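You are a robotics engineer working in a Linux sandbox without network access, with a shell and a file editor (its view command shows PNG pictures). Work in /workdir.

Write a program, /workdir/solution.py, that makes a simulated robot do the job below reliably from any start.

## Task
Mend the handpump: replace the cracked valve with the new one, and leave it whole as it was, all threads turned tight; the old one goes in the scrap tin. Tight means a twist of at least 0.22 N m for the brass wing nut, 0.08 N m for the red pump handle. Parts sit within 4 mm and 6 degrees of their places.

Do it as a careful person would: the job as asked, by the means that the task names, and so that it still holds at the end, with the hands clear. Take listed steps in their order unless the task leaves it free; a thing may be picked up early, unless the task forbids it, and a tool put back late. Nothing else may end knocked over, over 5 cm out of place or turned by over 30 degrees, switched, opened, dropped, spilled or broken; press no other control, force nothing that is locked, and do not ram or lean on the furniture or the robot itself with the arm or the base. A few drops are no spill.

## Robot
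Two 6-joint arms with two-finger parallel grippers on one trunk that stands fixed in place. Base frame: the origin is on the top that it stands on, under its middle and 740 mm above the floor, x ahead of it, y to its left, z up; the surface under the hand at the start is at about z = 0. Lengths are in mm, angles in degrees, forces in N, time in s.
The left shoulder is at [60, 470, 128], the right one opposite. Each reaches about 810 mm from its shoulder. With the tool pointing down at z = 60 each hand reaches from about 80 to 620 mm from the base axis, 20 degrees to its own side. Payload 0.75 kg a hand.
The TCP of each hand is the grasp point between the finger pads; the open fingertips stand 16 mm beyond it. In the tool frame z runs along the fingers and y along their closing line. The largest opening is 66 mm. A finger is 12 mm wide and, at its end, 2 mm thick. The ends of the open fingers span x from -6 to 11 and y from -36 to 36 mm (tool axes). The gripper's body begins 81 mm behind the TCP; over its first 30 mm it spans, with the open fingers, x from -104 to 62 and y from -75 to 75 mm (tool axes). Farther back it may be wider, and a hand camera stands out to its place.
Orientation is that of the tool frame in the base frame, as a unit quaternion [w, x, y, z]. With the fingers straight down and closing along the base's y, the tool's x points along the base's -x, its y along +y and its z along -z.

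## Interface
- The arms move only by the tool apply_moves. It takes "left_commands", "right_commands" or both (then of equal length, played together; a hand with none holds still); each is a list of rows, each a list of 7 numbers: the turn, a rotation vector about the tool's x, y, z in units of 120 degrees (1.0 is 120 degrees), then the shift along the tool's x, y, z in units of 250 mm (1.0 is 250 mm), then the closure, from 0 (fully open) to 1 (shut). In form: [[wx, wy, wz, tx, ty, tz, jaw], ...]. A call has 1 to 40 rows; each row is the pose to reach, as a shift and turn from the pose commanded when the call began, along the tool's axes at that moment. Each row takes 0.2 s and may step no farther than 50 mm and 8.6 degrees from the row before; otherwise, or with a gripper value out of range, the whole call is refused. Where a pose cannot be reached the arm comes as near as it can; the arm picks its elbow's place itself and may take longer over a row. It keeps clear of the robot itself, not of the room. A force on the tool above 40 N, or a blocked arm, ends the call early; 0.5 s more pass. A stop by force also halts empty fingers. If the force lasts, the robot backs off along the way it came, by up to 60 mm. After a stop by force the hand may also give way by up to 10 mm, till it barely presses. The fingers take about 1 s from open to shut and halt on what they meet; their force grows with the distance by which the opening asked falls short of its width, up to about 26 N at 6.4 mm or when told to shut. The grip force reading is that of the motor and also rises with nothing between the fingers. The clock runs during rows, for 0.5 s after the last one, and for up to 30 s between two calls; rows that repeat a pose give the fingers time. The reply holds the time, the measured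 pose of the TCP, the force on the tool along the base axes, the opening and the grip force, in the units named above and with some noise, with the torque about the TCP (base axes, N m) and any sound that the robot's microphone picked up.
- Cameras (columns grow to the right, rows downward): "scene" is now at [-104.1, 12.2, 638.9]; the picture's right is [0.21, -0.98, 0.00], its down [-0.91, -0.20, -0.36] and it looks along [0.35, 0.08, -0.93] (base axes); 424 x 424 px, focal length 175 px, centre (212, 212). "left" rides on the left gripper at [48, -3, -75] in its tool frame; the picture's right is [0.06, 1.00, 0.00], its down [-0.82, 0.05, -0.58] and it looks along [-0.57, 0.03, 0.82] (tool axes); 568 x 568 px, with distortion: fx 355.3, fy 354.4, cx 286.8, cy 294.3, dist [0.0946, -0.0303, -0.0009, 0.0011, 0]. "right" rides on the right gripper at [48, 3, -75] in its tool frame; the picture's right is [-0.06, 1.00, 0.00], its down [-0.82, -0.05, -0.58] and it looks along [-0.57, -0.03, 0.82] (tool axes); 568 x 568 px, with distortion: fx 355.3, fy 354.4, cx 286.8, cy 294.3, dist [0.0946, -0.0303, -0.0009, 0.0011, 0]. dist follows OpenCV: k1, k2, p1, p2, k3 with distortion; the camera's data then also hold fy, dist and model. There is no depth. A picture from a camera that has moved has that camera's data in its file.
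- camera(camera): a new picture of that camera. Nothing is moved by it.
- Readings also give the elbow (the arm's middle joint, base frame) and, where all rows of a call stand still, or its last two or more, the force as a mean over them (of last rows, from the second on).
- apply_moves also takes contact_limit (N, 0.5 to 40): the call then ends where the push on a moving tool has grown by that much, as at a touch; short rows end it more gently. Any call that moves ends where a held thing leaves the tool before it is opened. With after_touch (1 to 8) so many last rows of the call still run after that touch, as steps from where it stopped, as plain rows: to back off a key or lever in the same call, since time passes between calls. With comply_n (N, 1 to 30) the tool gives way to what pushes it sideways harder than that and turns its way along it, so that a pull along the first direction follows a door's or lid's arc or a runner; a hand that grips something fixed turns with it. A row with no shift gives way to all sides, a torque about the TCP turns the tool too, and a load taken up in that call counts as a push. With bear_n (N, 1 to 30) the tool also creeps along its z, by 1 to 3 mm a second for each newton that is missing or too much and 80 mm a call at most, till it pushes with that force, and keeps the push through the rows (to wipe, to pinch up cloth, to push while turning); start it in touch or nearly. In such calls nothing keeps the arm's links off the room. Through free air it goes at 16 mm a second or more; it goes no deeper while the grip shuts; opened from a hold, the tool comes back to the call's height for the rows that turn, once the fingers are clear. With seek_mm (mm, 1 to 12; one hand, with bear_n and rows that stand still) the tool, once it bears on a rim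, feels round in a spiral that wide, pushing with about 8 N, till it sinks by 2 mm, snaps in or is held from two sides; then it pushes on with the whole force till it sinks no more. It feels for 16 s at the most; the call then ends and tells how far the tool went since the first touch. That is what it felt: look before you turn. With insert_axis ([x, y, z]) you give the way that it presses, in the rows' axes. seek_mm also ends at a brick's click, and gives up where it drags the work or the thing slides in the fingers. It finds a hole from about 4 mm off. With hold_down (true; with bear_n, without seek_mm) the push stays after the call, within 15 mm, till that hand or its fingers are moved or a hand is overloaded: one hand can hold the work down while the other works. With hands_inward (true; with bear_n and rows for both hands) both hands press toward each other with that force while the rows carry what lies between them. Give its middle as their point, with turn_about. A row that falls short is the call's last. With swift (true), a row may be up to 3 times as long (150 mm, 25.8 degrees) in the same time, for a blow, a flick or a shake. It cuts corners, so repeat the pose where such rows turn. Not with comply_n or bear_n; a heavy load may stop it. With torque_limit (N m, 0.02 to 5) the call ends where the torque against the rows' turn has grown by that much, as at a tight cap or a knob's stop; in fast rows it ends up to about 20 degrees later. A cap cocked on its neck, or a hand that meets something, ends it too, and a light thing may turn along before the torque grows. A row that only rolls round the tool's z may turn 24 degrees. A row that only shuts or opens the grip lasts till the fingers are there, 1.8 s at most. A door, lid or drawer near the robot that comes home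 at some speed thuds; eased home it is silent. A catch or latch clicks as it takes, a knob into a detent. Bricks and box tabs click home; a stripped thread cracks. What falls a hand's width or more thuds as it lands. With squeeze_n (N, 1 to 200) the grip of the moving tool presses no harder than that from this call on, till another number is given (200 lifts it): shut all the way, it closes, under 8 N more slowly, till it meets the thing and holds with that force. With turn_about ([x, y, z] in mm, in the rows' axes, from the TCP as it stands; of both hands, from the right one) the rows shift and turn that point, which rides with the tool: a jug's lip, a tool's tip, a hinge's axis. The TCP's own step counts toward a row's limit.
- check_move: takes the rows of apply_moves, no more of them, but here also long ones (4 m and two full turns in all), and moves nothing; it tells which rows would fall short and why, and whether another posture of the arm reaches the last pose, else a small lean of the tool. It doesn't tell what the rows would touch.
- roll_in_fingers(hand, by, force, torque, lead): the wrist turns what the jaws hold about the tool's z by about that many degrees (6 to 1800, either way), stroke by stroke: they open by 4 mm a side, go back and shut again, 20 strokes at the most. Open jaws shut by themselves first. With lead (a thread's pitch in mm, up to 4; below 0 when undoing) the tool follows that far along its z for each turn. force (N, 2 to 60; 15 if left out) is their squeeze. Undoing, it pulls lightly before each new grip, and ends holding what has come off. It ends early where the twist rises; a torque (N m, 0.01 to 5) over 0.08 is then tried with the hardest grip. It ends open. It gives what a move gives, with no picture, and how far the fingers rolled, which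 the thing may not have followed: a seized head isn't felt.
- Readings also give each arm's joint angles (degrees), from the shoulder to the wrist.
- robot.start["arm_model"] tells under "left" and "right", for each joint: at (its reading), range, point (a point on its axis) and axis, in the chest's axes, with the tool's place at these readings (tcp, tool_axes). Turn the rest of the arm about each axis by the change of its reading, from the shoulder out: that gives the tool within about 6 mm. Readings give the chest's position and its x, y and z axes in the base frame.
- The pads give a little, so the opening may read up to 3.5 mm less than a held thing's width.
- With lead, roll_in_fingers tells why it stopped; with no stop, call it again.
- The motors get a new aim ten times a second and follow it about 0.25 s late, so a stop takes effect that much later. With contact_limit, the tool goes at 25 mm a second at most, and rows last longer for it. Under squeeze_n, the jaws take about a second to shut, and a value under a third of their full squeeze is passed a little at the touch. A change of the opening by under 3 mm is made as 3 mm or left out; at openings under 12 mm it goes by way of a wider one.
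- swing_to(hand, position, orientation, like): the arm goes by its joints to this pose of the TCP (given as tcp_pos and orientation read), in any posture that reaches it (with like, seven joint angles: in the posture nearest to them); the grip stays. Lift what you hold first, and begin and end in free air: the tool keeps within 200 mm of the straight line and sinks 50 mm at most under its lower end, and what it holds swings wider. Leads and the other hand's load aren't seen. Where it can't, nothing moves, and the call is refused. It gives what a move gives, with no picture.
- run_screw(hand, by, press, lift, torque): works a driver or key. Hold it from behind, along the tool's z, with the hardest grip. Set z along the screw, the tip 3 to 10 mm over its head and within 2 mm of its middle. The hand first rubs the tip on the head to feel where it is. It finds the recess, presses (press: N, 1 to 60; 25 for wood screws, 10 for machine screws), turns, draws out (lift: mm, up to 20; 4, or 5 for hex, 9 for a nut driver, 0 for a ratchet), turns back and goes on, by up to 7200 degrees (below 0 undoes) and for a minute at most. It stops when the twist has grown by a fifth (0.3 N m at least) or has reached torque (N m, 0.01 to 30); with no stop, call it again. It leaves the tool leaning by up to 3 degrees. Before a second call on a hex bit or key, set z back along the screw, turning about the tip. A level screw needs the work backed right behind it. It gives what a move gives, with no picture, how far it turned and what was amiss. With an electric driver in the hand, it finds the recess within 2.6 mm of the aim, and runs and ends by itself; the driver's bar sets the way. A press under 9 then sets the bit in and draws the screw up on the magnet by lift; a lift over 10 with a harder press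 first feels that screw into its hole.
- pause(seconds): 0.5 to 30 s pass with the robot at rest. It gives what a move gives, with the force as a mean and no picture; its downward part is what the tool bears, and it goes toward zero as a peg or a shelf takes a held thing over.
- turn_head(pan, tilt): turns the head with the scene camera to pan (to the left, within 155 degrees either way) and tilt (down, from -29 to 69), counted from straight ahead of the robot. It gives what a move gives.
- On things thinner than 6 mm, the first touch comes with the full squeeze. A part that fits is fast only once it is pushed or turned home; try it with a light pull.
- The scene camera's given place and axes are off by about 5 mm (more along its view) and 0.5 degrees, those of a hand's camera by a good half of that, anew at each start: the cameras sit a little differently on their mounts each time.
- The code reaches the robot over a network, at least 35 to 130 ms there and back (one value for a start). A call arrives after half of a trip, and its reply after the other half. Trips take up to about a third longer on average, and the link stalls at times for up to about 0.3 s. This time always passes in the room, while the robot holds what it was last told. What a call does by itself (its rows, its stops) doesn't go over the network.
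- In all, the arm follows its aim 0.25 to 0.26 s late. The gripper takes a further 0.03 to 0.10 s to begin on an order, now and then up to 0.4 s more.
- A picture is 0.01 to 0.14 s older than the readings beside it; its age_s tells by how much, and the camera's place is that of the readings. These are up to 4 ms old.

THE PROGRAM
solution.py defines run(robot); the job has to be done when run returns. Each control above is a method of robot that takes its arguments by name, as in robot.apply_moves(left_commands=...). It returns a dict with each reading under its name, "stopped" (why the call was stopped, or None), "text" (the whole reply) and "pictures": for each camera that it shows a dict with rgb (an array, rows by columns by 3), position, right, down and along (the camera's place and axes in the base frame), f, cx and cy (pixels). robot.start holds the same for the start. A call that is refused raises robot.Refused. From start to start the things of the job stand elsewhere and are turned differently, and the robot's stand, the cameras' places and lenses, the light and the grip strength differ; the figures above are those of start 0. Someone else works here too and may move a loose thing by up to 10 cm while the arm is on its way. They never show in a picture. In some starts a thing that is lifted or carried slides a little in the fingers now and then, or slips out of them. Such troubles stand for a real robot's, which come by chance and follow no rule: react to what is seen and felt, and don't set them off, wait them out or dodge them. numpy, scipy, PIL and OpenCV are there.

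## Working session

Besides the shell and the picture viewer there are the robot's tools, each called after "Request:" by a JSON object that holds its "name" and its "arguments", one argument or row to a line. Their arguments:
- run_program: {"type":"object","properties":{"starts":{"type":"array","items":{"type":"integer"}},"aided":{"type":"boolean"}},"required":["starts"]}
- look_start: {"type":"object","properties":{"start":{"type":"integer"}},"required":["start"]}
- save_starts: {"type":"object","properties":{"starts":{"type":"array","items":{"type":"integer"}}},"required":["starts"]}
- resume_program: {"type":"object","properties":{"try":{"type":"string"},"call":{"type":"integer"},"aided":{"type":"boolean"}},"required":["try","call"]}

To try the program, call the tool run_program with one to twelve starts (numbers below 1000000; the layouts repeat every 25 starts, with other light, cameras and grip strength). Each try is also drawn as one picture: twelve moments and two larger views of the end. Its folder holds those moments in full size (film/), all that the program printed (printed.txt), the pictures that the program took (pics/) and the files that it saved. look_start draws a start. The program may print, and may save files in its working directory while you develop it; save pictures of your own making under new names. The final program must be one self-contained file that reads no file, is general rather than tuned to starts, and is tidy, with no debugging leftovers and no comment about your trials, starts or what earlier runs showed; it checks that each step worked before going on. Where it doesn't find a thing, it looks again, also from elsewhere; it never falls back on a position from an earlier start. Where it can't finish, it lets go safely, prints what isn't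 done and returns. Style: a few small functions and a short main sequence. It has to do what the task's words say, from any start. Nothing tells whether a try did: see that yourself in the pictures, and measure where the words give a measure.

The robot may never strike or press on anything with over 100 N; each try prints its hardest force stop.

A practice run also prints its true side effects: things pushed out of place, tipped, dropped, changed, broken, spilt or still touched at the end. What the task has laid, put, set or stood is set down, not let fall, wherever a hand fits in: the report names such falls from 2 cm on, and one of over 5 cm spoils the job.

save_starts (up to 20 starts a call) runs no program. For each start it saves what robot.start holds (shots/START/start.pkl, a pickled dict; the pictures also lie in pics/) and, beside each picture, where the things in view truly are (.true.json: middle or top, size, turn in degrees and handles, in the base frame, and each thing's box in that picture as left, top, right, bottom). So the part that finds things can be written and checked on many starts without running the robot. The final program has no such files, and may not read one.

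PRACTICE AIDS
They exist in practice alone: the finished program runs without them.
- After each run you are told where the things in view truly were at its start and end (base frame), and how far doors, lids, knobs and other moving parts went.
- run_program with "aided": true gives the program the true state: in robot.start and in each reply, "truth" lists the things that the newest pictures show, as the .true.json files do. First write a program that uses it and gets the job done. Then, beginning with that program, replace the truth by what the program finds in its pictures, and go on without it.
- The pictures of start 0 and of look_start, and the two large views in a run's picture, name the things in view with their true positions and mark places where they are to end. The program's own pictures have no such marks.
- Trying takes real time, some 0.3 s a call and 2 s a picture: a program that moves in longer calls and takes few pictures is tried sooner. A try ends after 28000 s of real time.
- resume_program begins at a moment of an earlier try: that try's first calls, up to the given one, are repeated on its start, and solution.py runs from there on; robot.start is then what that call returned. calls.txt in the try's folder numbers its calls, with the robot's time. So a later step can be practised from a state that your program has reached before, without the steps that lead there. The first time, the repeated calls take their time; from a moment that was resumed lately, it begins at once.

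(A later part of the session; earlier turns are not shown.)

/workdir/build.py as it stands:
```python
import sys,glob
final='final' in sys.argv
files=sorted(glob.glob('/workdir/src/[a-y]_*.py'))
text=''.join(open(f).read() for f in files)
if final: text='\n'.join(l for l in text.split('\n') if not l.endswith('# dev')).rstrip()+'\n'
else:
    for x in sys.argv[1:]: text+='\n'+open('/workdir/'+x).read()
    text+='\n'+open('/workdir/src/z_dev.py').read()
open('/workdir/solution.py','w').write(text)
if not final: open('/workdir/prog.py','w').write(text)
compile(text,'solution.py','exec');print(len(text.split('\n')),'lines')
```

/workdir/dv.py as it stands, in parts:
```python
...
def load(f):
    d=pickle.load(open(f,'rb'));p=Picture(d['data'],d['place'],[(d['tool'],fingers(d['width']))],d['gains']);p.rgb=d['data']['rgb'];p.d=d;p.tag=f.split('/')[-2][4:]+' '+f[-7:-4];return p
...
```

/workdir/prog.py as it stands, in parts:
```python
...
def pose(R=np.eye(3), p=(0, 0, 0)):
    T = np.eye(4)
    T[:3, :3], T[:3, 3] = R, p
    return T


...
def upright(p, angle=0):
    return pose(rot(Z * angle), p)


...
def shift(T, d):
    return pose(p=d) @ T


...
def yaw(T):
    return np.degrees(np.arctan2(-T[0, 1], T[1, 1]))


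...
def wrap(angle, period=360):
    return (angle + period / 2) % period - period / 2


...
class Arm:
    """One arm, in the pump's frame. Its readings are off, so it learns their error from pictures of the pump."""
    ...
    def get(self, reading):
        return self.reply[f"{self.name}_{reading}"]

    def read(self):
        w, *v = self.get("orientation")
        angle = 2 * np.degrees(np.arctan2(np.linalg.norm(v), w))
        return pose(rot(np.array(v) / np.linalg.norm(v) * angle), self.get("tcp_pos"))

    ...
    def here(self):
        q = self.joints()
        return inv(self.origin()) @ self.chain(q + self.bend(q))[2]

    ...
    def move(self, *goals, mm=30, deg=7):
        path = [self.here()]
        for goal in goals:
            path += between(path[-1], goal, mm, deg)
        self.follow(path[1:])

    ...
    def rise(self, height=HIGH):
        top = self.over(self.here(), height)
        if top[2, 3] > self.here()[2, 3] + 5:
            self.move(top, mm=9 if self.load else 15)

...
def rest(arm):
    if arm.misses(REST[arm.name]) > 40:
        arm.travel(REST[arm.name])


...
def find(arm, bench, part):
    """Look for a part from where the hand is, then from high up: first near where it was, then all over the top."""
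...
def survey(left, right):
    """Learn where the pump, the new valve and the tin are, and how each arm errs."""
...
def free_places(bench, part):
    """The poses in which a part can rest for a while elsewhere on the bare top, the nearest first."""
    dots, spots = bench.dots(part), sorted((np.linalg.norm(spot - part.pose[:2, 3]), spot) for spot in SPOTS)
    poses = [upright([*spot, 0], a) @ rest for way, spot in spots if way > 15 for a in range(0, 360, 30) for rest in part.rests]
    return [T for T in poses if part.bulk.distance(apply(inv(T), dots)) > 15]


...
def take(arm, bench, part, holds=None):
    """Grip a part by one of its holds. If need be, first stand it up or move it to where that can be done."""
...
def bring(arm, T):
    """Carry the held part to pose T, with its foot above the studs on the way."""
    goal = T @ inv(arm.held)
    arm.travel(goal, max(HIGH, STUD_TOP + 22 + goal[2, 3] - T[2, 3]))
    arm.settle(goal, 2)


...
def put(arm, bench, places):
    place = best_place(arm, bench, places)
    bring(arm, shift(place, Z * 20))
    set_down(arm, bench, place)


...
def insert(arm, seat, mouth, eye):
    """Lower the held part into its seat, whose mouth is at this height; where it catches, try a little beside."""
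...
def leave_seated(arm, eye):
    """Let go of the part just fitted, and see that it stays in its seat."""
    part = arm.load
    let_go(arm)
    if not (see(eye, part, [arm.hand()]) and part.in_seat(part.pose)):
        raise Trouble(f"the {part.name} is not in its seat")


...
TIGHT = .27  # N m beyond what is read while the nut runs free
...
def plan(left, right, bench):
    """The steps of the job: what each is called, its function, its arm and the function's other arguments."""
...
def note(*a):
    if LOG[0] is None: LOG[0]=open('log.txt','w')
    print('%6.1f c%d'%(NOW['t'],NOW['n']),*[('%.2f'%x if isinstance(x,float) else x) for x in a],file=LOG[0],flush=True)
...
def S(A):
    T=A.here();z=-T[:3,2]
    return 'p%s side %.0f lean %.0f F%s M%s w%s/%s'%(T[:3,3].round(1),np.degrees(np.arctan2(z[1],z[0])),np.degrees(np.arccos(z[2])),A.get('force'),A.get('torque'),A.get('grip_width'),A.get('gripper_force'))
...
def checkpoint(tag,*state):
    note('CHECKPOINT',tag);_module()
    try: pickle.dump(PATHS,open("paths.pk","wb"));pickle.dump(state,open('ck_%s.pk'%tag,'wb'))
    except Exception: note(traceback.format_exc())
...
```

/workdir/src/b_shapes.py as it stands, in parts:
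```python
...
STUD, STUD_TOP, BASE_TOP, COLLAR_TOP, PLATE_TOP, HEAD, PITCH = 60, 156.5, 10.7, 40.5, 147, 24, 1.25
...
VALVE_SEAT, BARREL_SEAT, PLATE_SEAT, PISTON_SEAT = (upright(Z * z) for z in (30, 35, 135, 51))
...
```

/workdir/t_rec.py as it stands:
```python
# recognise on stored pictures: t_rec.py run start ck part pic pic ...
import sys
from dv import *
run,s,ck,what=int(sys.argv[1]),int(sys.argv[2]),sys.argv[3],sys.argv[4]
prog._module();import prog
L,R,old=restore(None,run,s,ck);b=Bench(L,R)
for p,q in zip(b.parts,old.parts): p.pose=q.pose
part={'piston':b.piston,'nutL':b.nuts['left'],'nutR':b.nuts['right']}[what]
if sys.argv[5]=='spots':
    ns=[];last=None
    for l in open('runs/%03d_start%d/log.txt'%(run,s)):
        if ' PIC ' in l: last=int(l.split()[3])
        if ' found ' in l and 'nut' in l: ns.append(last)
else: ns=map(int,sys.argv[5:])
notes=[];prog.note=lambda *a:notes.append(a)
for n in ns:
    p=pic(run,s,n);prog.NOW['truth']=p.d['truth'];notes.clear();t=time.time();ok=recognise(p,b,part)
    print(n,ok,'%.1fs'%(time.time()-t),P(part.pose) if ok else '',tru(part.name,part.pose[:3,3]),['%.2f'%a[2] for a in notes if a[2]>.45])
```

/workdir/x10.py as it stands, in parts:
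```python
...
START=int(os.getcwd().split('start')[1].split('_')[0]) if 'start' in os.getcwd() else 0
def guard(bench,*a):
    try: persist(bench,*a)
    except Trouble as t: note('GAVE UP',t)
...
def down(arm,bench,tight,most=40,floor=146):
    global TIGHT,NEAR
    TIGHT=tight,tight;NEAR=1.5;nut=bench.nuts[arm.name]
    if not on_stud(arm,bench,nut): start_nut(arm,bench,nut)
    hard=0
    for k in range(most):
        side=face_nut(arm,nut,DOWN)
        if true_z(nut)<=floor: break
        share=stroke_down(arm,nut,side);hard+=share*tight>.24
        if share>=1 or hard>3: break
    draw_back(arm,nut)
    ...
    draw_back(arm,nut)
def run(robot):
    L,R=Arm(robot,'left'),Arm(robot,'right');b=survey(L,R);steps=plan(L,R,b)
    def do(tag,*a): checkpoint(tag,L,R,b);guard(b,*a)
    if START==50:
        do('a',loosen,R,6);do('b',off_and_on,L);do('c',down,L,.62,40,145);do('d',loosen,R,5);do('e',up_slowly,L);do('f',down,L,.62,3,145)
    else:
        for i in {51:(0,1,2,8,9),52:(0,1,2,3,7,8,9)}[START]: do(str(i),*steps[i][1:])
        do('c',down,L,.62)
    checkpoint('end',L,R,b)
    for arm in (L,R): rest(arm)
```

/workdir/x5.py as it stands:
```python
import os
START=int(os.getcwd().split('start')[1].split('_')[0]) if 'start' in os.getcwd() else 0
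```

```bash
cd /workdir; (timeout 100 python3 -u t_plan.py nutL_ 3 24 > v/l.txt 2>&1 &  timeout 100 python3 -u t_plan.py nutR_ 4 24 > v/r.txt 2>&1; wait); cut -c1-170 v/l.txt; cut -c1-170 v/r.txt;  python3 t_rec.py 33 47 n1 nutR spots 2>&1 | cut -c1-190
```

```text
20 [-44 150] t123   11 ok 32s l>:-27(11 20) @140,-40 t90(150 13) r>:-8(-30 45) @195,-158 t0(120 45) r>:1(-180 0) @215,-130 t0(176 0) l!:11(150 48)
14 [ 87 113] t123 -133 ok 22s l>:-13(47 20) @215,-130 t90(150 53) l>:-4(150 20) @80,120 t90(120 20) l!:4(-60 42)
6 [-37 172] t180  -44 ok 40s l>:-33(-44 20) @140,-40,1 t123(-30 37) r>:-7(132 0) @215,-130 t90(-60 33) r>:5(120 42) @195,-158 t0(-30 48) l!:12(60 48)
18 [ 201 -257] t180   29 ok 10s r>:-12(29 37) @215,-130 t90(-60 53) r!:9(120 42)
11 [ 237 -188] t123   63 ok 9s r>:7(-117 20) @215,-130 t90(-60 53) r!:10(120 42)
16 [ 209 -275] t180  172 ok 18s r>:-19(172 37) @215,-130 t90(-60 53) r!:9(120 42)
22 [ 345 -271] t123 -141 ok 25s r>:-7(39 20) @195,-158,1 t123(-150 20) r>:7(30 20) @300,-250 t90(-60 13) r!:9(120 42)
24 [ 374 -278] t90   48 ok 19s r>:-7(-8 0) @215,-130, t90(14 0) r>:-5(-150 45) @195,-158 t0(128 45) r!:8(-30 48)
71 True 0.6s ([ 266.4 -431.2   14. ] yaw -155.7 tilt 122.9) TRUE[nut [272, -441, 8] yaw -155.0 tilt 122 z [-6.0, 22.0]] ['0.67', '0.57', '0.69', '0.67', '0.87', '0.68']
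75 True 1.5s ([  99.4 -161.1    8.9] yaw 28.3 tilt 90.1) TRUE[nut [111, -156, 9] yaw -61.0 tilt 90 z [-7.0, 24.0]] ['0.63', '0.67', '0.68', '0.67', '1.00', '0.60', '0.80', '0.56', '0.50', '0
78 True 1.2s ([ 100.2 -159.8    8.9] yaw 29.0 tilt 90.0) TRUE[nut [111, -156, 9] yaw -61.0 tilt 90 z [-7.0, 24.0]] ['0.60', '0.62', '0.73', '0.47', '0.68', '0.70', '0.51', '0.56', '0.51']
81 True 1.1s ([  87.9 -161.6   -0. ] yaw 158.8 tilt 0.0) TRUE[nut [89, -162, 12] yaw -20.0 tilt 0 z [0.0, 23.0]] ['0.92', '0.64', '0.57', '0.48', '0.56', '0.73', '0.61', '0.60', '0.61', '0.6
85 True 0.6s ([ 246.5 -393.1   22.5] yaw -91.1 tilt 179.9) TRUE[nut [248, -394, 12] yaw 88.0 tilt 180 z [0.0, 23.0]] ['0.71', '0.48', '0.58', '0.53', '0.92']
87 True 0.6s ([ 246.6 -393.2   22.5] yaw -91.2 tilt 179.8) TRUE[nut [248, -394, 12] yaw 88.0 tilt 180 z [0.0, 23.0]] ['0.76', '0.49', '0.56', '0.53', '0.90']
89 True 0.6s ([ 246.6 -392.8   22.4] yaw -92.4 tilt 179.8) TRUE[nut [248, -394, 12] yaw 88.0 tilt 180 z [0.0, 23.0]] ['0.79', '0.48', '0.50', '0.62', '0.93']
91 True 0.6s ([ 246.4 -392.9   22.5] yaw -91.2 tilt 179.9) TRUE[nut [248, -394, 12] yaw 88.0 tilt 180 z [0.0, 23.0]] ['0.77', '0.48', '0.57', '0.87']
93 True 0.6s ([ 246.2 -393.4   22.5] yaw 87.5 tilt 179.9) TRUE[nut [248, -394, 12] yaw 88.0 tilt 180 z [0.0, 23.0]] ['0.77', '0.51', '0.55', '0.54', '0.88']
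95 True 0.6s ([ 246.3 -392.5   22.5] yaw -91.9 tilt 179.9) TRUE[nut [248, -394, 12] yaw 88.0 tilt 180 z [0.0, 23.0]] ['0.81', '0.47', '0.52', '0.56', '0.55', '0.97']
97 True 0.5s ([ 246.5 -393.    22.5] yaw 85.8 tilt 179.9) TRUE[nut [248, -394, 12] yaw 88.0 tilt 180 z [0.0, 23.0]] ['0.78', '0.53', '0.48', '0.52', '0.53', '0.88']
99 True 0.5s ([ 246.7 -392.8   22.4] yaw 87.2 tilt 179.9) TRUE[nut [248, -394, 12] yaw 88.0 tilt 180 z [0.0, 23.0]] ['0.79', '0.53', '0.52', '0.54', '0.50', '0.88']
103 True 0.6s ([ 269.  -378.4   22.5] yaw 0.7 tilt 179.9) TRUE[nut [271, -379, 12] yaw 1.0 tilt 180 z [0.0, 23.0]] ['0.74', '0.59', '0.47', '0.67', '0.59', '0.92']
105 True 0.6s ([ 269.9 -378.2   22.5] yaw 0.8 tilt 180.0) TRUE[nut [271, -379, 12] yaw 1.0 tilt 180 z [0.0, 23.0]] ['0.83', '0.50', '0.54', '0.57', '0.53', '0.87']
107 True 0.6s ([ 269.7 -378.    22.4] yaw 1.2 tilt 179.9) TRUE[nut [271, -379, 12] yaw 1.0 tilt 180 z [0.0, 23.0]] ['0.76', '0.51', '0.56', '0.49', '0.58', '0.95']
109 True 0.5s ([ 269.5 -377.8   22.5] yaw 0.1 tilt 179.9) TRUE[nut [271, -379, 12] yaw 1.0 tilt 180 z [0.0, 23.0]] ['0.80', '0.51', '0.65', '0.54', '0.54', '0.89']
111 True 0.5s ([ 269.4 -378.3   22.4] yaw -0.4 tilt 179.9) TRUE[nut [271, -379, 12] yaw 1.0 tilt 180 z [0.0, 23.0]] ['0.76', '0.48', '0.55', '0.60', '0.61', '0.89']
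113 True 0.5s ([ 269.8 -378.    22.4] yaw 1.2 tilt 179.9) TRUE[nut [271, -379, 12] yaw 1.0 tilt 180 z [0.0, 23.0]] ['0.83', '0.51', '0.55', '0.48', '0.55', '0.95']
115 True 0.5s ([ 269.8 -378.4   22.5] yaw 2.0 tilt 179.8) TRUE[nut [271, -379, 12] yaw 1.0 tilt 180 z [0.0, 23.0]] ['0.75', '0.52', '0.60', '0.46', '0.60', '0.95']
118 True 0.5s ([ 269.6 -378.5   22.5] yaw 1.4 tilt 179.9) TRUE[nut [271, -379, 12] yaw 1.0 tilt 180 z [0.0, 23.0]] ['0.73', '0.51', '0.49', '0.55', '0.54', '0.92']
120 True 0.5s ([ 269.6 -378.5   22.5] yaw 0.2 tilt 179.9) TRUE[nut [271, -379, 12] yaw 1.0 tilt 180 z [0.0, 23.0]] ['0.78', '0.46', '0.47', '0.60', '0.58', '0.89']
122 True 0.5s ([ 269.3 -378.6   22.4] yaw 2.4 tilt 179.9) TRUE[nut [271, -379, 12] yaw 1.0 tilt 180 z [0.0, 23.0]] ['0.76', '0.54', '0.60', '0.62', '0.62', '0.92']
124 True 0.5s ([ 270.  -378.1   22.4] yaw 1.4 tilt 179.9) TRUE[nut [271, -379, 12] yaw 1.0 tilt 180 z [0.0, 23.0]] ['0.75', '0.47', '0.55', '0.57', '0.57', '0.92']
127 True 0.5s ([ 269.4 -378.7   22.5] yaw 1.1 tilt 180.0) TRUE[nut [271, -379, 12] yaw 1.0 tilt 180 z [0.0, 23.0]] ['0.81', '0.52', '0.62', '0.54', '0.58', '0.95']
129 True 0.5s ([ 269.6 -378.5   22.5] yaw 0.6 tilt 179.9) TRUE[nut [271, -379, 12] yaw 1.0 tilt 180 z [0.0, 23.0]] ['0.76', '0.49', '0.51', '0.52', '0.48', '0.95']
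131 True 0.5s ([ 269.1 -378.4   22.5] yaw 2.9 tilt 179.9) TRUE[nut [271, -379, 12] yaw 1.0 tilt 180 z [0.0, 23.0]] ['0.81', '0.51', '0.51', '0.54', '0.55', '0.95']
133 True 0.5s ([ 269.6 -378.3   22.4] yaw 1.0 tilt 179.9) TRUE[nut [271, -379, 12] yaw 1.0 tilt 180 z [0.0, 23.0]] ['0.74', '0.49', '0.57', '0.53', '0.69', '0.92']
135 True 0.5s ([ 269.2 -378.1   22.5] yaw 1.2 tilt 180.0) TRUE[nut [271, -379, 12] yaw 1.0 tilt 180 z [0.0, 23.0]] ['0.78', '0.52', '0.52', '0.55', '0.55', '0.92']
137 True 0.5s ([ 268.9 -378.4   22.5] yaw 0.7 tilt 179.9) TRUE[nut [271, -379, 12] yaw 1.0 tilt 180 z [0.0, 23.0]] ['0.74', '0.52', '0.53', '0.58', '0.58', '0.90']
139 True 0.5s ([ 269.6 -378.4   22.5] yaw 2.0 tilt 179.9) TRUE[nut [271, -379, 12] yaw 1.0 tilt 180 z [0.0, 23.0]] ['0.74', '0.53', '0.51', '0.57', '0.59', '0.92']
141 True 0.5s ([ 269.7 -377.6   22.5] yaw 1.0 tilt 179.9) TRUE[nut [271, -379, 12] yaw 1.0 tilt 180 z [0.0, 23.0]] ['0.73', '0.53', '0.53', '0.54', '0.69', '0.92']
145 True 0.5s ([ 200.3 -383.4   22.5] yaw 1.6 tilt 179.8) TRUE[nut [202, -384, 11] yaw 0.0 tilt 179 z [0.0, 23.0]] ['0.88', '0.57', '0.57', '0.50', '0.58', '0.95']
147 True 0.5s ([ 200.1 -383.6   22.5] yaw 1.3 tilt 179.9) TRUE[nut [202, -384, 11] yaw 0.0 tilt 179 z [0.0, 23.0]] ['0.90', '0.54', '0.58', '0.55', '0.61', '0.93']
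149 True 0.5s ([ 200.6 -383.2   22.5] yaw 0.4 tilt 179.9) TRUE[nut [202, -384, 11] yaw 0.0 tilt 179 z [0.0, 23.0]] ['0.85', '0.51', '0.60', '0.65', '0.67', '0.90']
151 True 0.5s ([ 200.7 -383.4   22.5] yaw 1.1 tilt 179.9) TRUE[nut [202, -384, 11] yaw 0.0 tilt 179 z [0.0, 23.0]] ['0.86', '0.58', '0.47', '0.53', '0.95']
153 True 0.5s ([ 200.6 -383.3   22.5] yaw 0.8 tilt 179.8) TRUE[nut [202, -384, 11] yaw 0.0 tilt 179 z [0.0, 23.0]] ['0.88', '0.51', '0.62', '0.48', '0.58', '0.95']
155 True 0.5s ([ 200.4 -383.2   22.5] yaw 1.2 tilt 179.9) TRUE[nut [202, -384, 11] yaw 0.0 tilt 179 z [0.0, 23.0]] ['0.86', '0.52', '0.46', '0.62', '0.65', '0.98']
157 True 0.5s ([ 200.1 -383.3   22.5] yaw -0.3 tilt 179.8) TRUE[nut [202, -384, 11] yaw 0.0 tilt 179 z [0.0, 23.0]] ['0.88', '0.47', '0.47', '0.53', '0.61', '0.95']
159 True 0.5s ([ 200.5 -382.9   22.5] yaw 0.8 tilt 179.9) TRUE[nut [202, -384, 11] yaw 0.0 tilt 179 z [0.0, 23.0]] ['0.86', '0.55', '0.52', '0.57', '0.51', '0.98']
161 True 0.5s ([ 200.4 -383.3   22.5] yaw 1.5 tilt 179.9) TRUE[nut [202, -384, 11] yaw 0.0 tilt 179 z [0.0, 23.0]] ['0.93', '0.62', '0.51', '0.54', '0.61', '0.95']
163 True 0.5s ([ 200.3 -383.4   22.5] yaw 0.9 tilt 179.8) TRUE[nut [202, -384, 11] yaw 0.0 tilt 179 z [0.0, 23.0]] ['0.93', '0.54', '0.47', '0.55', '0.64', '0.95']
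165 True 0.5s ([ 200.4 -383.3   22.5] yaw 0.8 tilt 179.9) TRUE[nut [202, -384, 11] yaw 0.0 tilt 179 z [0.0, 23.0]] ['0.86', '0.53', '0.56', '0.51', '0.51', '0.98']
168 True 0.5s ([ 189.1 -424.5    8.9] yaw 68.7 tilt 90.0) TRUE[nut [195, -414, 9] yaw -20.0 tilt 90 z [-7.0, 24.0]] ['0.68', '0.81', '0.62', '0.65', '0.65', '0.70']
170 True 0.5s ([ 202.1 -376.7   -0. ] yaw 42.7 tilt 0.0) TRUE[nut [204, -377, 12] yaw -137.0 tilt 0 z [0.0, 23.0]] ['0.93', '0.45', '0.61', '0.55', '0.74']
172 True 0.5s ([ 248.2 -345.2   -0. ] yaw 79.2 tilt 0.0) TRUE[nut [249, -346, 12] yaw -101.0 tilt 0 z [0.0, 23.0]] ['0.87', '0.64', '0.59', '0.51', '0.55', '0.76']
174 True 0.5s ([ 249.7 -319.4   -0. ] yaw 90.7 tilt 0.0) TRUE[nut [251, -320, 12] yaw -89.0 tilt 0 z [0.0, 23.0]] ['0.86', '0.59', '0.63', '0.51', '0.47', '0.71']
176 True 0.5s ([ 254.2 -342.8   -0.1] yaw 115.7 tilt 0.0) TRUE[nut [256, -343, 12] yaw -64.0 tilt 0 z [0.0, 23.0]] ['0.93', '0.54', '0.54', '0.56', '0.52', '0.69']
178 True 0.5s ([ 271.8 -374.1   22.4] yaw -63.4 tilt 179.9) TRUE[nut [274, -375, 12] yaw 119.0 tilt 180 z [0.0, 23.0]] ['0.76', '0.60', '0.68', '0.60', '0.61', '0.97']
180 True 0.6s ([ 272.  -374.2   22.4] yaw -61.8 tilt 179.9) TRUE[nut [274, -375, 12] yaw 119.0 tilt 180 z [0.0, 23.0]] ['0.74', '0.55', '0.50', '0.58', '0.60', '0.95']
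182 True 0.5s ([ 271.8 -374.3   22.4] yaw -61.9 tilt 179.9) TRUE[nut [274, -375, 12] yaw 119.0 tilt 180 z [0.0, 23.0]] ['0.71', '0.61', '0.50', '0.56', '0.61', '0.95']
184 True 0.5s ([ 272.  -373.9   22.5] yaw -61.7 tilt 179.9) TRUE[nut [274, -375, 12] yaw 119.0 tilt 180 z [0.0, 23.0]] ['0.73', '0.67', '0.56', '0.65', '0.62', '0.93']
186 True 0.5s ([ 271.6 -373.7   22.4] yaw -62.1 tilt 179.9) TRUE[nut [274, -375, 12] yaw 119.0 tilt 180 z [0.0, 23.0]] ['0.77', '0.54', '0.54', '0.57', '0.59', '0.90']
188 True 0.5s ([ 271.5 -373.7   22.4] yaw -62.2 tilt 179.9) TRUE[nut [274, -375, 12] yaw 119.0 tilt 180 z [0.0, 23.0]] ['0.76', '0.58', '0.62', '0.61', '0.63', '1.00']
190 True 0.6s ([ 272.2 -374.    22.4] yaw -62.7 tilt 180.0) TRUE[nut [274, -375, 12] yaw 119.0 tilt 180 z [0.0, 23.0]] ['0.74', '0.61', '0.58', '0.55', '0.60', '0.97']
192 True 0.6s ([ 271.3 -374.5   22.5] yaw -61.5 tilt 179.9) TRUE[nut [274, -375, 12] yaw 119.0 tilt 180 z [0.0, 23.0]] ['0.74', '0.58', '0.62', '0.63', '0.57', '0.93']
194 True 0.6s ([ 271.5 -373.8   22.5] yaw -60.4 tilt 179.9) TRUE[nut [274, -375, 12] yaw 119.0 tilt 180 z [0.0, 23.0]] ['0.78', '0.61', '0.59', '0.57', '0.55', '1.00']
196 True 0.6s ([ 271.5 -374.3   22.4] yaw -60.6 tilt 179.9) TRUE[nut [274, -375, 12] yaw 119.0 tilt 180 z [0.0, 23.0]] ['0.77', '0.56', '0.52', '0.61', '0.50', '0.98']
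198 True 0.6s ([ 272.2 -374.4   22.5] yaw -61.3 tilt 179.9) TRUE[nut [274, -375, 12] yaw 119.0 tilt 180 z [0.0, 23.0]] ['0.74', '0.58', '0.54', '0.60', '0.59', '0.98']
200 True 0.6s ([ 272.2 -373.7   22.4] yaw -60.9 tilt 179.9) TRUE[nut [274, -375, 12] yaw 119.0 tilt 180 z [0.0, 23.0]] ['0.75', '0.58', '0.52', '0.53', '0.57', '0.95']
202 True 0.6s ([ 271.5 -373.9   22.5] yaw -61.6 tilt 179.9) TRUE[nut [274, -375, 12] yaw 119.0 tilt 180 z [0.0, 23.0]] ['0.79', '0.57', '0.56', '0.63', '0.57', '0.95']
204 True 0.6s ([ 271.7 -373.5   22.5] yaw -60.1 tilt 179.9) TRUE[nut [274, -375, 12] yaw 119.0 tilt 180 z [0.0, 23.0]] ['0.80', '0.60', '0.60', '0.55', '0.65', '0.93']
206 True 0.6s ([ 271.6 -374.6   22.5] yaw -61.6 tilt 179.9) TRUE[nut [274, -375, 12] yaw 119.0 tilt 180 z [0.0, 23.0]] ['0.83', '0.57', '0.54', '0.59', '0.59', '0.98']
208 True 0.6s ([ 272.  -374.7   22.5] yaw -60.4 tilt 180.0) TRUE[nut [274, -375, 12] yaw 119.0 tilt 180 z [0.0, 23.0]] ['0.79', '0.63', '0.64', '0.57', '0.51', '0.93']
210 True 0.6s ([ 271.5 -374.    22.4] yaw -62.0 tilt 179.9) TRUE[nut [274, -375, 12] yaw 119.0 tilt 180 z [0.0, 23.0]] ['0.71', '0.59', '0.56', '0.55', '0.64', '0.97']
212 True 0.5s ([ 271.9 -374.1   22.5] yaw -61.4 tilt 179.9) TRUE[nut [274, -375, 12] yaw 119.0 tilt 180 z [0.0, 23.0]] ['0.81', '0.55', '0.58', '0.61', '0.52', '0.98']
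214 True 0.5s ([ 271.6 -373.6   22.4] yaw -61.6 tilt 179.9) TRUE[nut [274, -375, 12] yaw 119.0 tilt 180 z [0.0, 23.0]] ['0.77', '0.60', '0.52', '0.58', '0.58', '0.98']
216 True 0.5s ([ 271.4 -373.7   22.5] yaw -61.3 tilt 179.9) TRUE[nut [274, -375, 12] yaw 119.0 tilt 180 z [0.0, 23.0]] ['0.74', '0.62', '0.56', '0.57', '0.61', '0.93']
220 True 0.6s ([ 199.  -381.1   22.5] yaw -2.5 tilt 179.8) TRUE[nut [201, -382, 11] yaw -3.0 tilt 179 z [0.0, 23.0]] ['0.85', '0.51', '0.45', '0.54', '0.57', '0.93']
222 True 0.6s ([ 199.3 -381.1   22.5] yaw -2.9 tilt 179.8) TRUE[nut [201, -382, 11] yaw -3.0 tilt 179 z [0.0, 23.0]] ['0.86', '0.53', '0.49', '0.55', '0.57', '0.95']
224 True 0.6s ([ 199.2 -381.7   22.5] yaw -3.3 tilt 179.9) TRUE[nut [201, -382, 11] yaw -3.0 tilt 179 z [0.0, 23.0]] ['0.93', '0.59', '0.55', '0.54', '0.53', '0.93']
226 True 0.6s ([ 199.3 -381.7   22.5] yaw -2.9 tilt 179.8) TRUE[nut [201, -382, 11] yaw -3.0 tilt 179 z [0.0, 23.0]] ['0.88', '0.56', '0.53', '0.49', '0.51', '0.93']
228 True 0.6s ([ 199.3 -381.6   22.5] yaw -2.7 tilt 179.8) TRUE[nut [201, -382, 11] yaw -3.0 tilt 179 z [0.0, 23.0]] ['0.85', '0.63', '0.50', '0.57', '0.68', '0.98']
230 True 0.6s ([ 199.  -382.2   22.5] yaw -2.7 tilt 179.8) TRUE[nut [201, -382, 11] yaw -3.0 tilt 179 z [0.0, 23.0]] ['0.88', '0.50', '0.57', '0.58', '0.58', '0.95']
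232 True 0.6s ([ 199.3 -381.7   22.5] yaw -2.7 tilt 179.8) TRUE[nut [201, -382, 11] yaw -3.0 tilt 179 z [0.0, 23.0]] ['0.85', '0.47', '0.52', '0.48', '0.63', '0.95']
234 True 0.6s ([ 198.8 -381.8   22.5] yaw -3.5 tilt 179.9) TRUE[nut [201, -382, 11] yaw -3.0 tilt 179 z [0.0, 23.0]] ['0.85', '0.57', '0.57', '0.48', '0.58', '0.88']
236 True 0.6s ([ 199.1 -381.4   22.5] yaw -2.9 tilt 179.9) TRUE[nut [201, -382, 11] yaw -3.0 tilt 179 z [0.0, 23.0]] ['0.88', '0.59', '0.49', '0.55', '0.60', '0.95']
239 True 0.6s ([ 186.2 -404.7   14.1] yaw 28.0 tilt 122.9) TRUE[nut [183, -397, 8] yaw 28.0 tilt 122 z [-6.0, 22.0]] ['0.60', '0.63', '0.57', '0.65', '0.88', '0.64']
250 True 0.6s ([ 165.  -395.4    0. ] yaw 58.5 tilt 0.0) TRUE[nut [167, -397, 12] yaw -122.0 tilt 0 z [0.0, 23.0]] ['0.84', '0.46', '0.45', '0.48', '0.80']
252 True 0.6s ([ 254.6 -345.6   -0. ] yaw 105.0 tilt 0.0) TRUE[nut [257, -346, 12] yaw -75.0 tilt 0 z [0.0, 23.0]] ['0.90', '0.55', '0.64', '0.49', '0.59', '0.77']
```

```bash
cd /workdir; python3 - <<'E'
s=open('x10.py').read()
s=s[:s.index('def run(robot):')].replace('TIGHT=tight,tight;','TIGHT=tight-.08;').replace('share*tight>.24','share*TIGHT>.16')
s+='''
LAST={}
_pic0=Arm.picture
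def _pic1(a):
    p=_pic0(a);LAST.update({t['name']:t for t in NOW['truth']});return p
Arm.picture=_pic1
def fit_aligned(arm,bench,part,want):
    true=lambda:{**LAST,**{t['name']:t for t in NOW['truth']}}[part.name]['yaw']+90-want
    for _ in range(4):
        if arm.load: arm.rise();put(arm,bench,free_places(bench,part))
        if part.name not in LAST: find(arm,bench,part)
        part.pose=upright(part.pose[:3,3],true())
        take(arm,bench,part,part.holds[:1])
        off=wrap(true()-yaw(arm.here()@arm.held));arm.held=arm.held@upright([0,0,0],off);note('STEP yaw off',off)
        if abs(off)<12: break
    bring(arm,shift(VALVE_SEAT,Z*25));insert(arm,VALVE_SEAT,COLLAR_TOP,arm);leave_seated(arm,arm);note('STEP valve yaw',true()+want)
_leave=leave_seated
def press_and_leave(arm,eye):
    start=arm.here()
    if arm.load.name!='piston':
        for d in range(2,40,2):
            arm.move(shift(start,-Z*d));note('press',d,S(arm))
            if arm.get('force')[2]>24: break
        arm.move(shift(arm.here(),-Z))
    _leave(arm,eye)
full=run
def run(robot):
    global leave_seated
    if START==54: leave_seated=press_and_leave
    if START==54 or START>59: return full(robot)
    L,R=Arm(robot,'left'),Arm(robot,'right');b=survey(L,R);steps=[s[1:] for s in plan(L,R,b)]
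    def do(tag,*a): checkpoint(str(tag),L,R,b);guard(b,*a)
    if START in(53,55,56): steps[6]=fit_aligned,L,*{53:(b.new,0),55:(b.old,0),56:(b.old,60)}[START]
    for i in range(12 if START in(53,59) else 10):
        if i!=5 or START not in(55,56,57): do(i,*steps[i])
    if START in(55,56,57,58): do('c',down,L,.62,60,142 if START==58 else 146)
    if START==59:
        do('c',down,L,.85,4,140);do('d',loosen,R,6);do('e',up_slowly,L)
    checkpoint('end',L,R,b)
    for arm in (L,R): rest(arm)
'''
open('x11.py','w').write(s)
E
python3 build.py x5.py; LIM=3 timeout 400 ./dr "0" "10" 2>&1 | tail -8 | cut -c1-160; python3 build.py x11.py
```

```text
1507 lines
; rows 3574
10 rows 3569
l travel/rise/fol new | base 1 s10 [-27, 115, 34] 
1581 lines
```

```bash
cd /workdir; ls; wc -l solution.py; tail -60 solution.py
```

```text
__pycache__
bak
build.py
core.py
core_old.py
d0.py
dev.py
dr
dry.py
dv.py
e1.py
e2.py
ed.py
ev.py
lg
old
parts.py
pics
pl.py
plan1.py
plan2.py
plan3.py
plan4.py
plan5.py
prog.py
runs
s1.py
s2.py
s3.py
s4.py
s5.py
s6.py
s7.py
see.py
shapefit.py
sheet.py
shots
solution.py
src
st.py
start0
t2.py
t5.py
t6.py
t7.py
t8.py
t_b.py
t_cl.py
t_cl2.py
t_find.py
t_find2.py
t_gap.py
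t_h.py
t_leaf.py
t_p5.py
t_phase.py
t_plan.py
t_rec.py
t_sc.py
t_tq.py
t_tq2.py
t_v.py
t_w.py
t_w2.py
t_w3.py
t_z.py
t_z2.py
v
vis.py
world.py
x0.py
x1.py
x10.py
x11.py
x2.py
x4.py
x5.py
x6.py
x7.py
x8.py
x9.py
1580 solution.py
np.set_printoptions(precision=2,suppress=True,linewidth=200)
LOG=[None];NOW={'t':0,'n':0,'truth':[],'pic':0}
def note(*a):
    if LOG[0] is None: LOG[0]=open('log.txt','w')
    print('%6.1f c%d'%(NOW['t'],NOW['n']),*[('%.2f'%x if isinstance(x,float) else x) for x in a],file=LOG[0],flush=True)
def tru(name,near=None):
    name=name.split()[-1];c=[t for t in NOW['truth'] if name in t['name']]
    if not c: return None
    pos=lambda t:np.array(t.get('centre') or t['top'])-[130,80,0]
    t=min(c,key=lambda t:np.linalg.norm(pos(t)[:2]-np.array(near)[:2])) if near is not None else c[0]
    return 'TRUE[%s %s yaw %s tilt %s z %s]'%(name,pos(t).astype(int).tolist(),t.get('yaw'),t.get('tilt'),t.get('foot_top_z'))
def P(T): return '(%s yaw %.1f tilt %.1f)'%(T[:3,3].round(1),yaw(T),tilt(T))
def H(T):
    z=-T[:3,2];return 'p%s side %.0f lean %.0f'%(T[:3,3].round(1),np.degrees(np.arctan2(z[1],z[0])),np.degrees(np.arccos(z[2])))
def S(A):
    T=A.here();z=-T[:3,2]
    return 'p%s side %.0f lean %.0f F%s M%s w%s/%s'%(T[:3,3].round(1),np.degrees(np.arctan2(z[1],z[0])),np.degrees(np.arccos(z[2])),A.get('force'),A.get('torque'),A.get('grip_width'),A.get('gripper_force'))
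class Proxy:
    def __init__(s,robot): s.r=robot;s.start=robot.start;s.Refused=robot.Refused
    def __getattr__(s,name):
        def call(**k):
            r=getattr(s.r,name)(**k);NOW['n']+=1;NOW['t']=r.get('t',NOW['t']);NOW['truth']=r.get('truth') or NOW['truth']
            for key in r:
                if 'sound' in key or 'heard' in key: note('SOUND',key,r[key])
            if NOW['t']>3400: raise TimeoutError('dev time cap')
            if name=='camera': NOW['data']=r['pictures'][k['camera']]
            return r
        return call
_picture=Arm.picture
def picture(s):
    p=_picture(s);NOW['pic']+=1
    d=dict(data=NOW['data'],place=p.place,tool=s.here(),width=s.get('grip_width'),gains=s.gains,truth=NOW['truth'],q=s.joints(),name=s.name)
    pickle.dump(d,open('p%03d.pkl'%NOW['pic'],'wb'));note('PIC',NOW['pic'],s.name);return p
Arm.picture=picture
_follow=Arm.follow;PATHS=[]
def follow(s,path,*a,**k):
    r=_follow(s,path,*a,**k);PATHS.append((s.name,NOW['n'],s.get('grip_width'),np.array(path),s.here(),s.joints(),s.get('force'),s.solve(s.command,s.joints()),s.way.copy(),s.weight(s.joints()),r));return r
Arm.follow=follow
def _module():
    import sys,types
    if __name__!='prog':
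        m=types.ModuleType('prog');m.__dict__.update(globals());sys.modules['prog']=m
        for c in(Arm,Part,Bench,Solid,Picture,Hold): c.__module__='prog'
Arm.__getstate__=lambda a:{k:v for k,v in a.__dict__.items() if k!='robot'}
def checkpoint(tag,*state):
    note('CHECKPOINT',tag);_module()
    try: pickle.dump(PATHS,open("paths.pk","wb"));pickle.dump(state,open('ck_%s.pk'%tag,'wb'))
    except Exception: note(traceback.format_exc())
def restore(robot,run,start,tag):
    _module();out=pickle.load(open('/workdir/runs/%03d_start%d/ck_%s.pk'%(run,start,tag),'rb'))
    left,right,old=out;bench=old
    for a in(left,right): a.robot=robot
    Arm.reply=robot.start if robot else pickle.load(open('/workdir/shots/0/start.pkl','rb'))
    return left,right,bench
_run=run
def run(robot):
    t0=time.time()
    try: _run(Proxy(robot))
    except Exception: note(traceback.format_exc());print(traceback.format_exc().strip().split('\n')[-1][:150])
    pickle.dump(PATHS,open('paths.pk','wb'));note('END real',time.time()-t0);print('t',NOW['t'])
```

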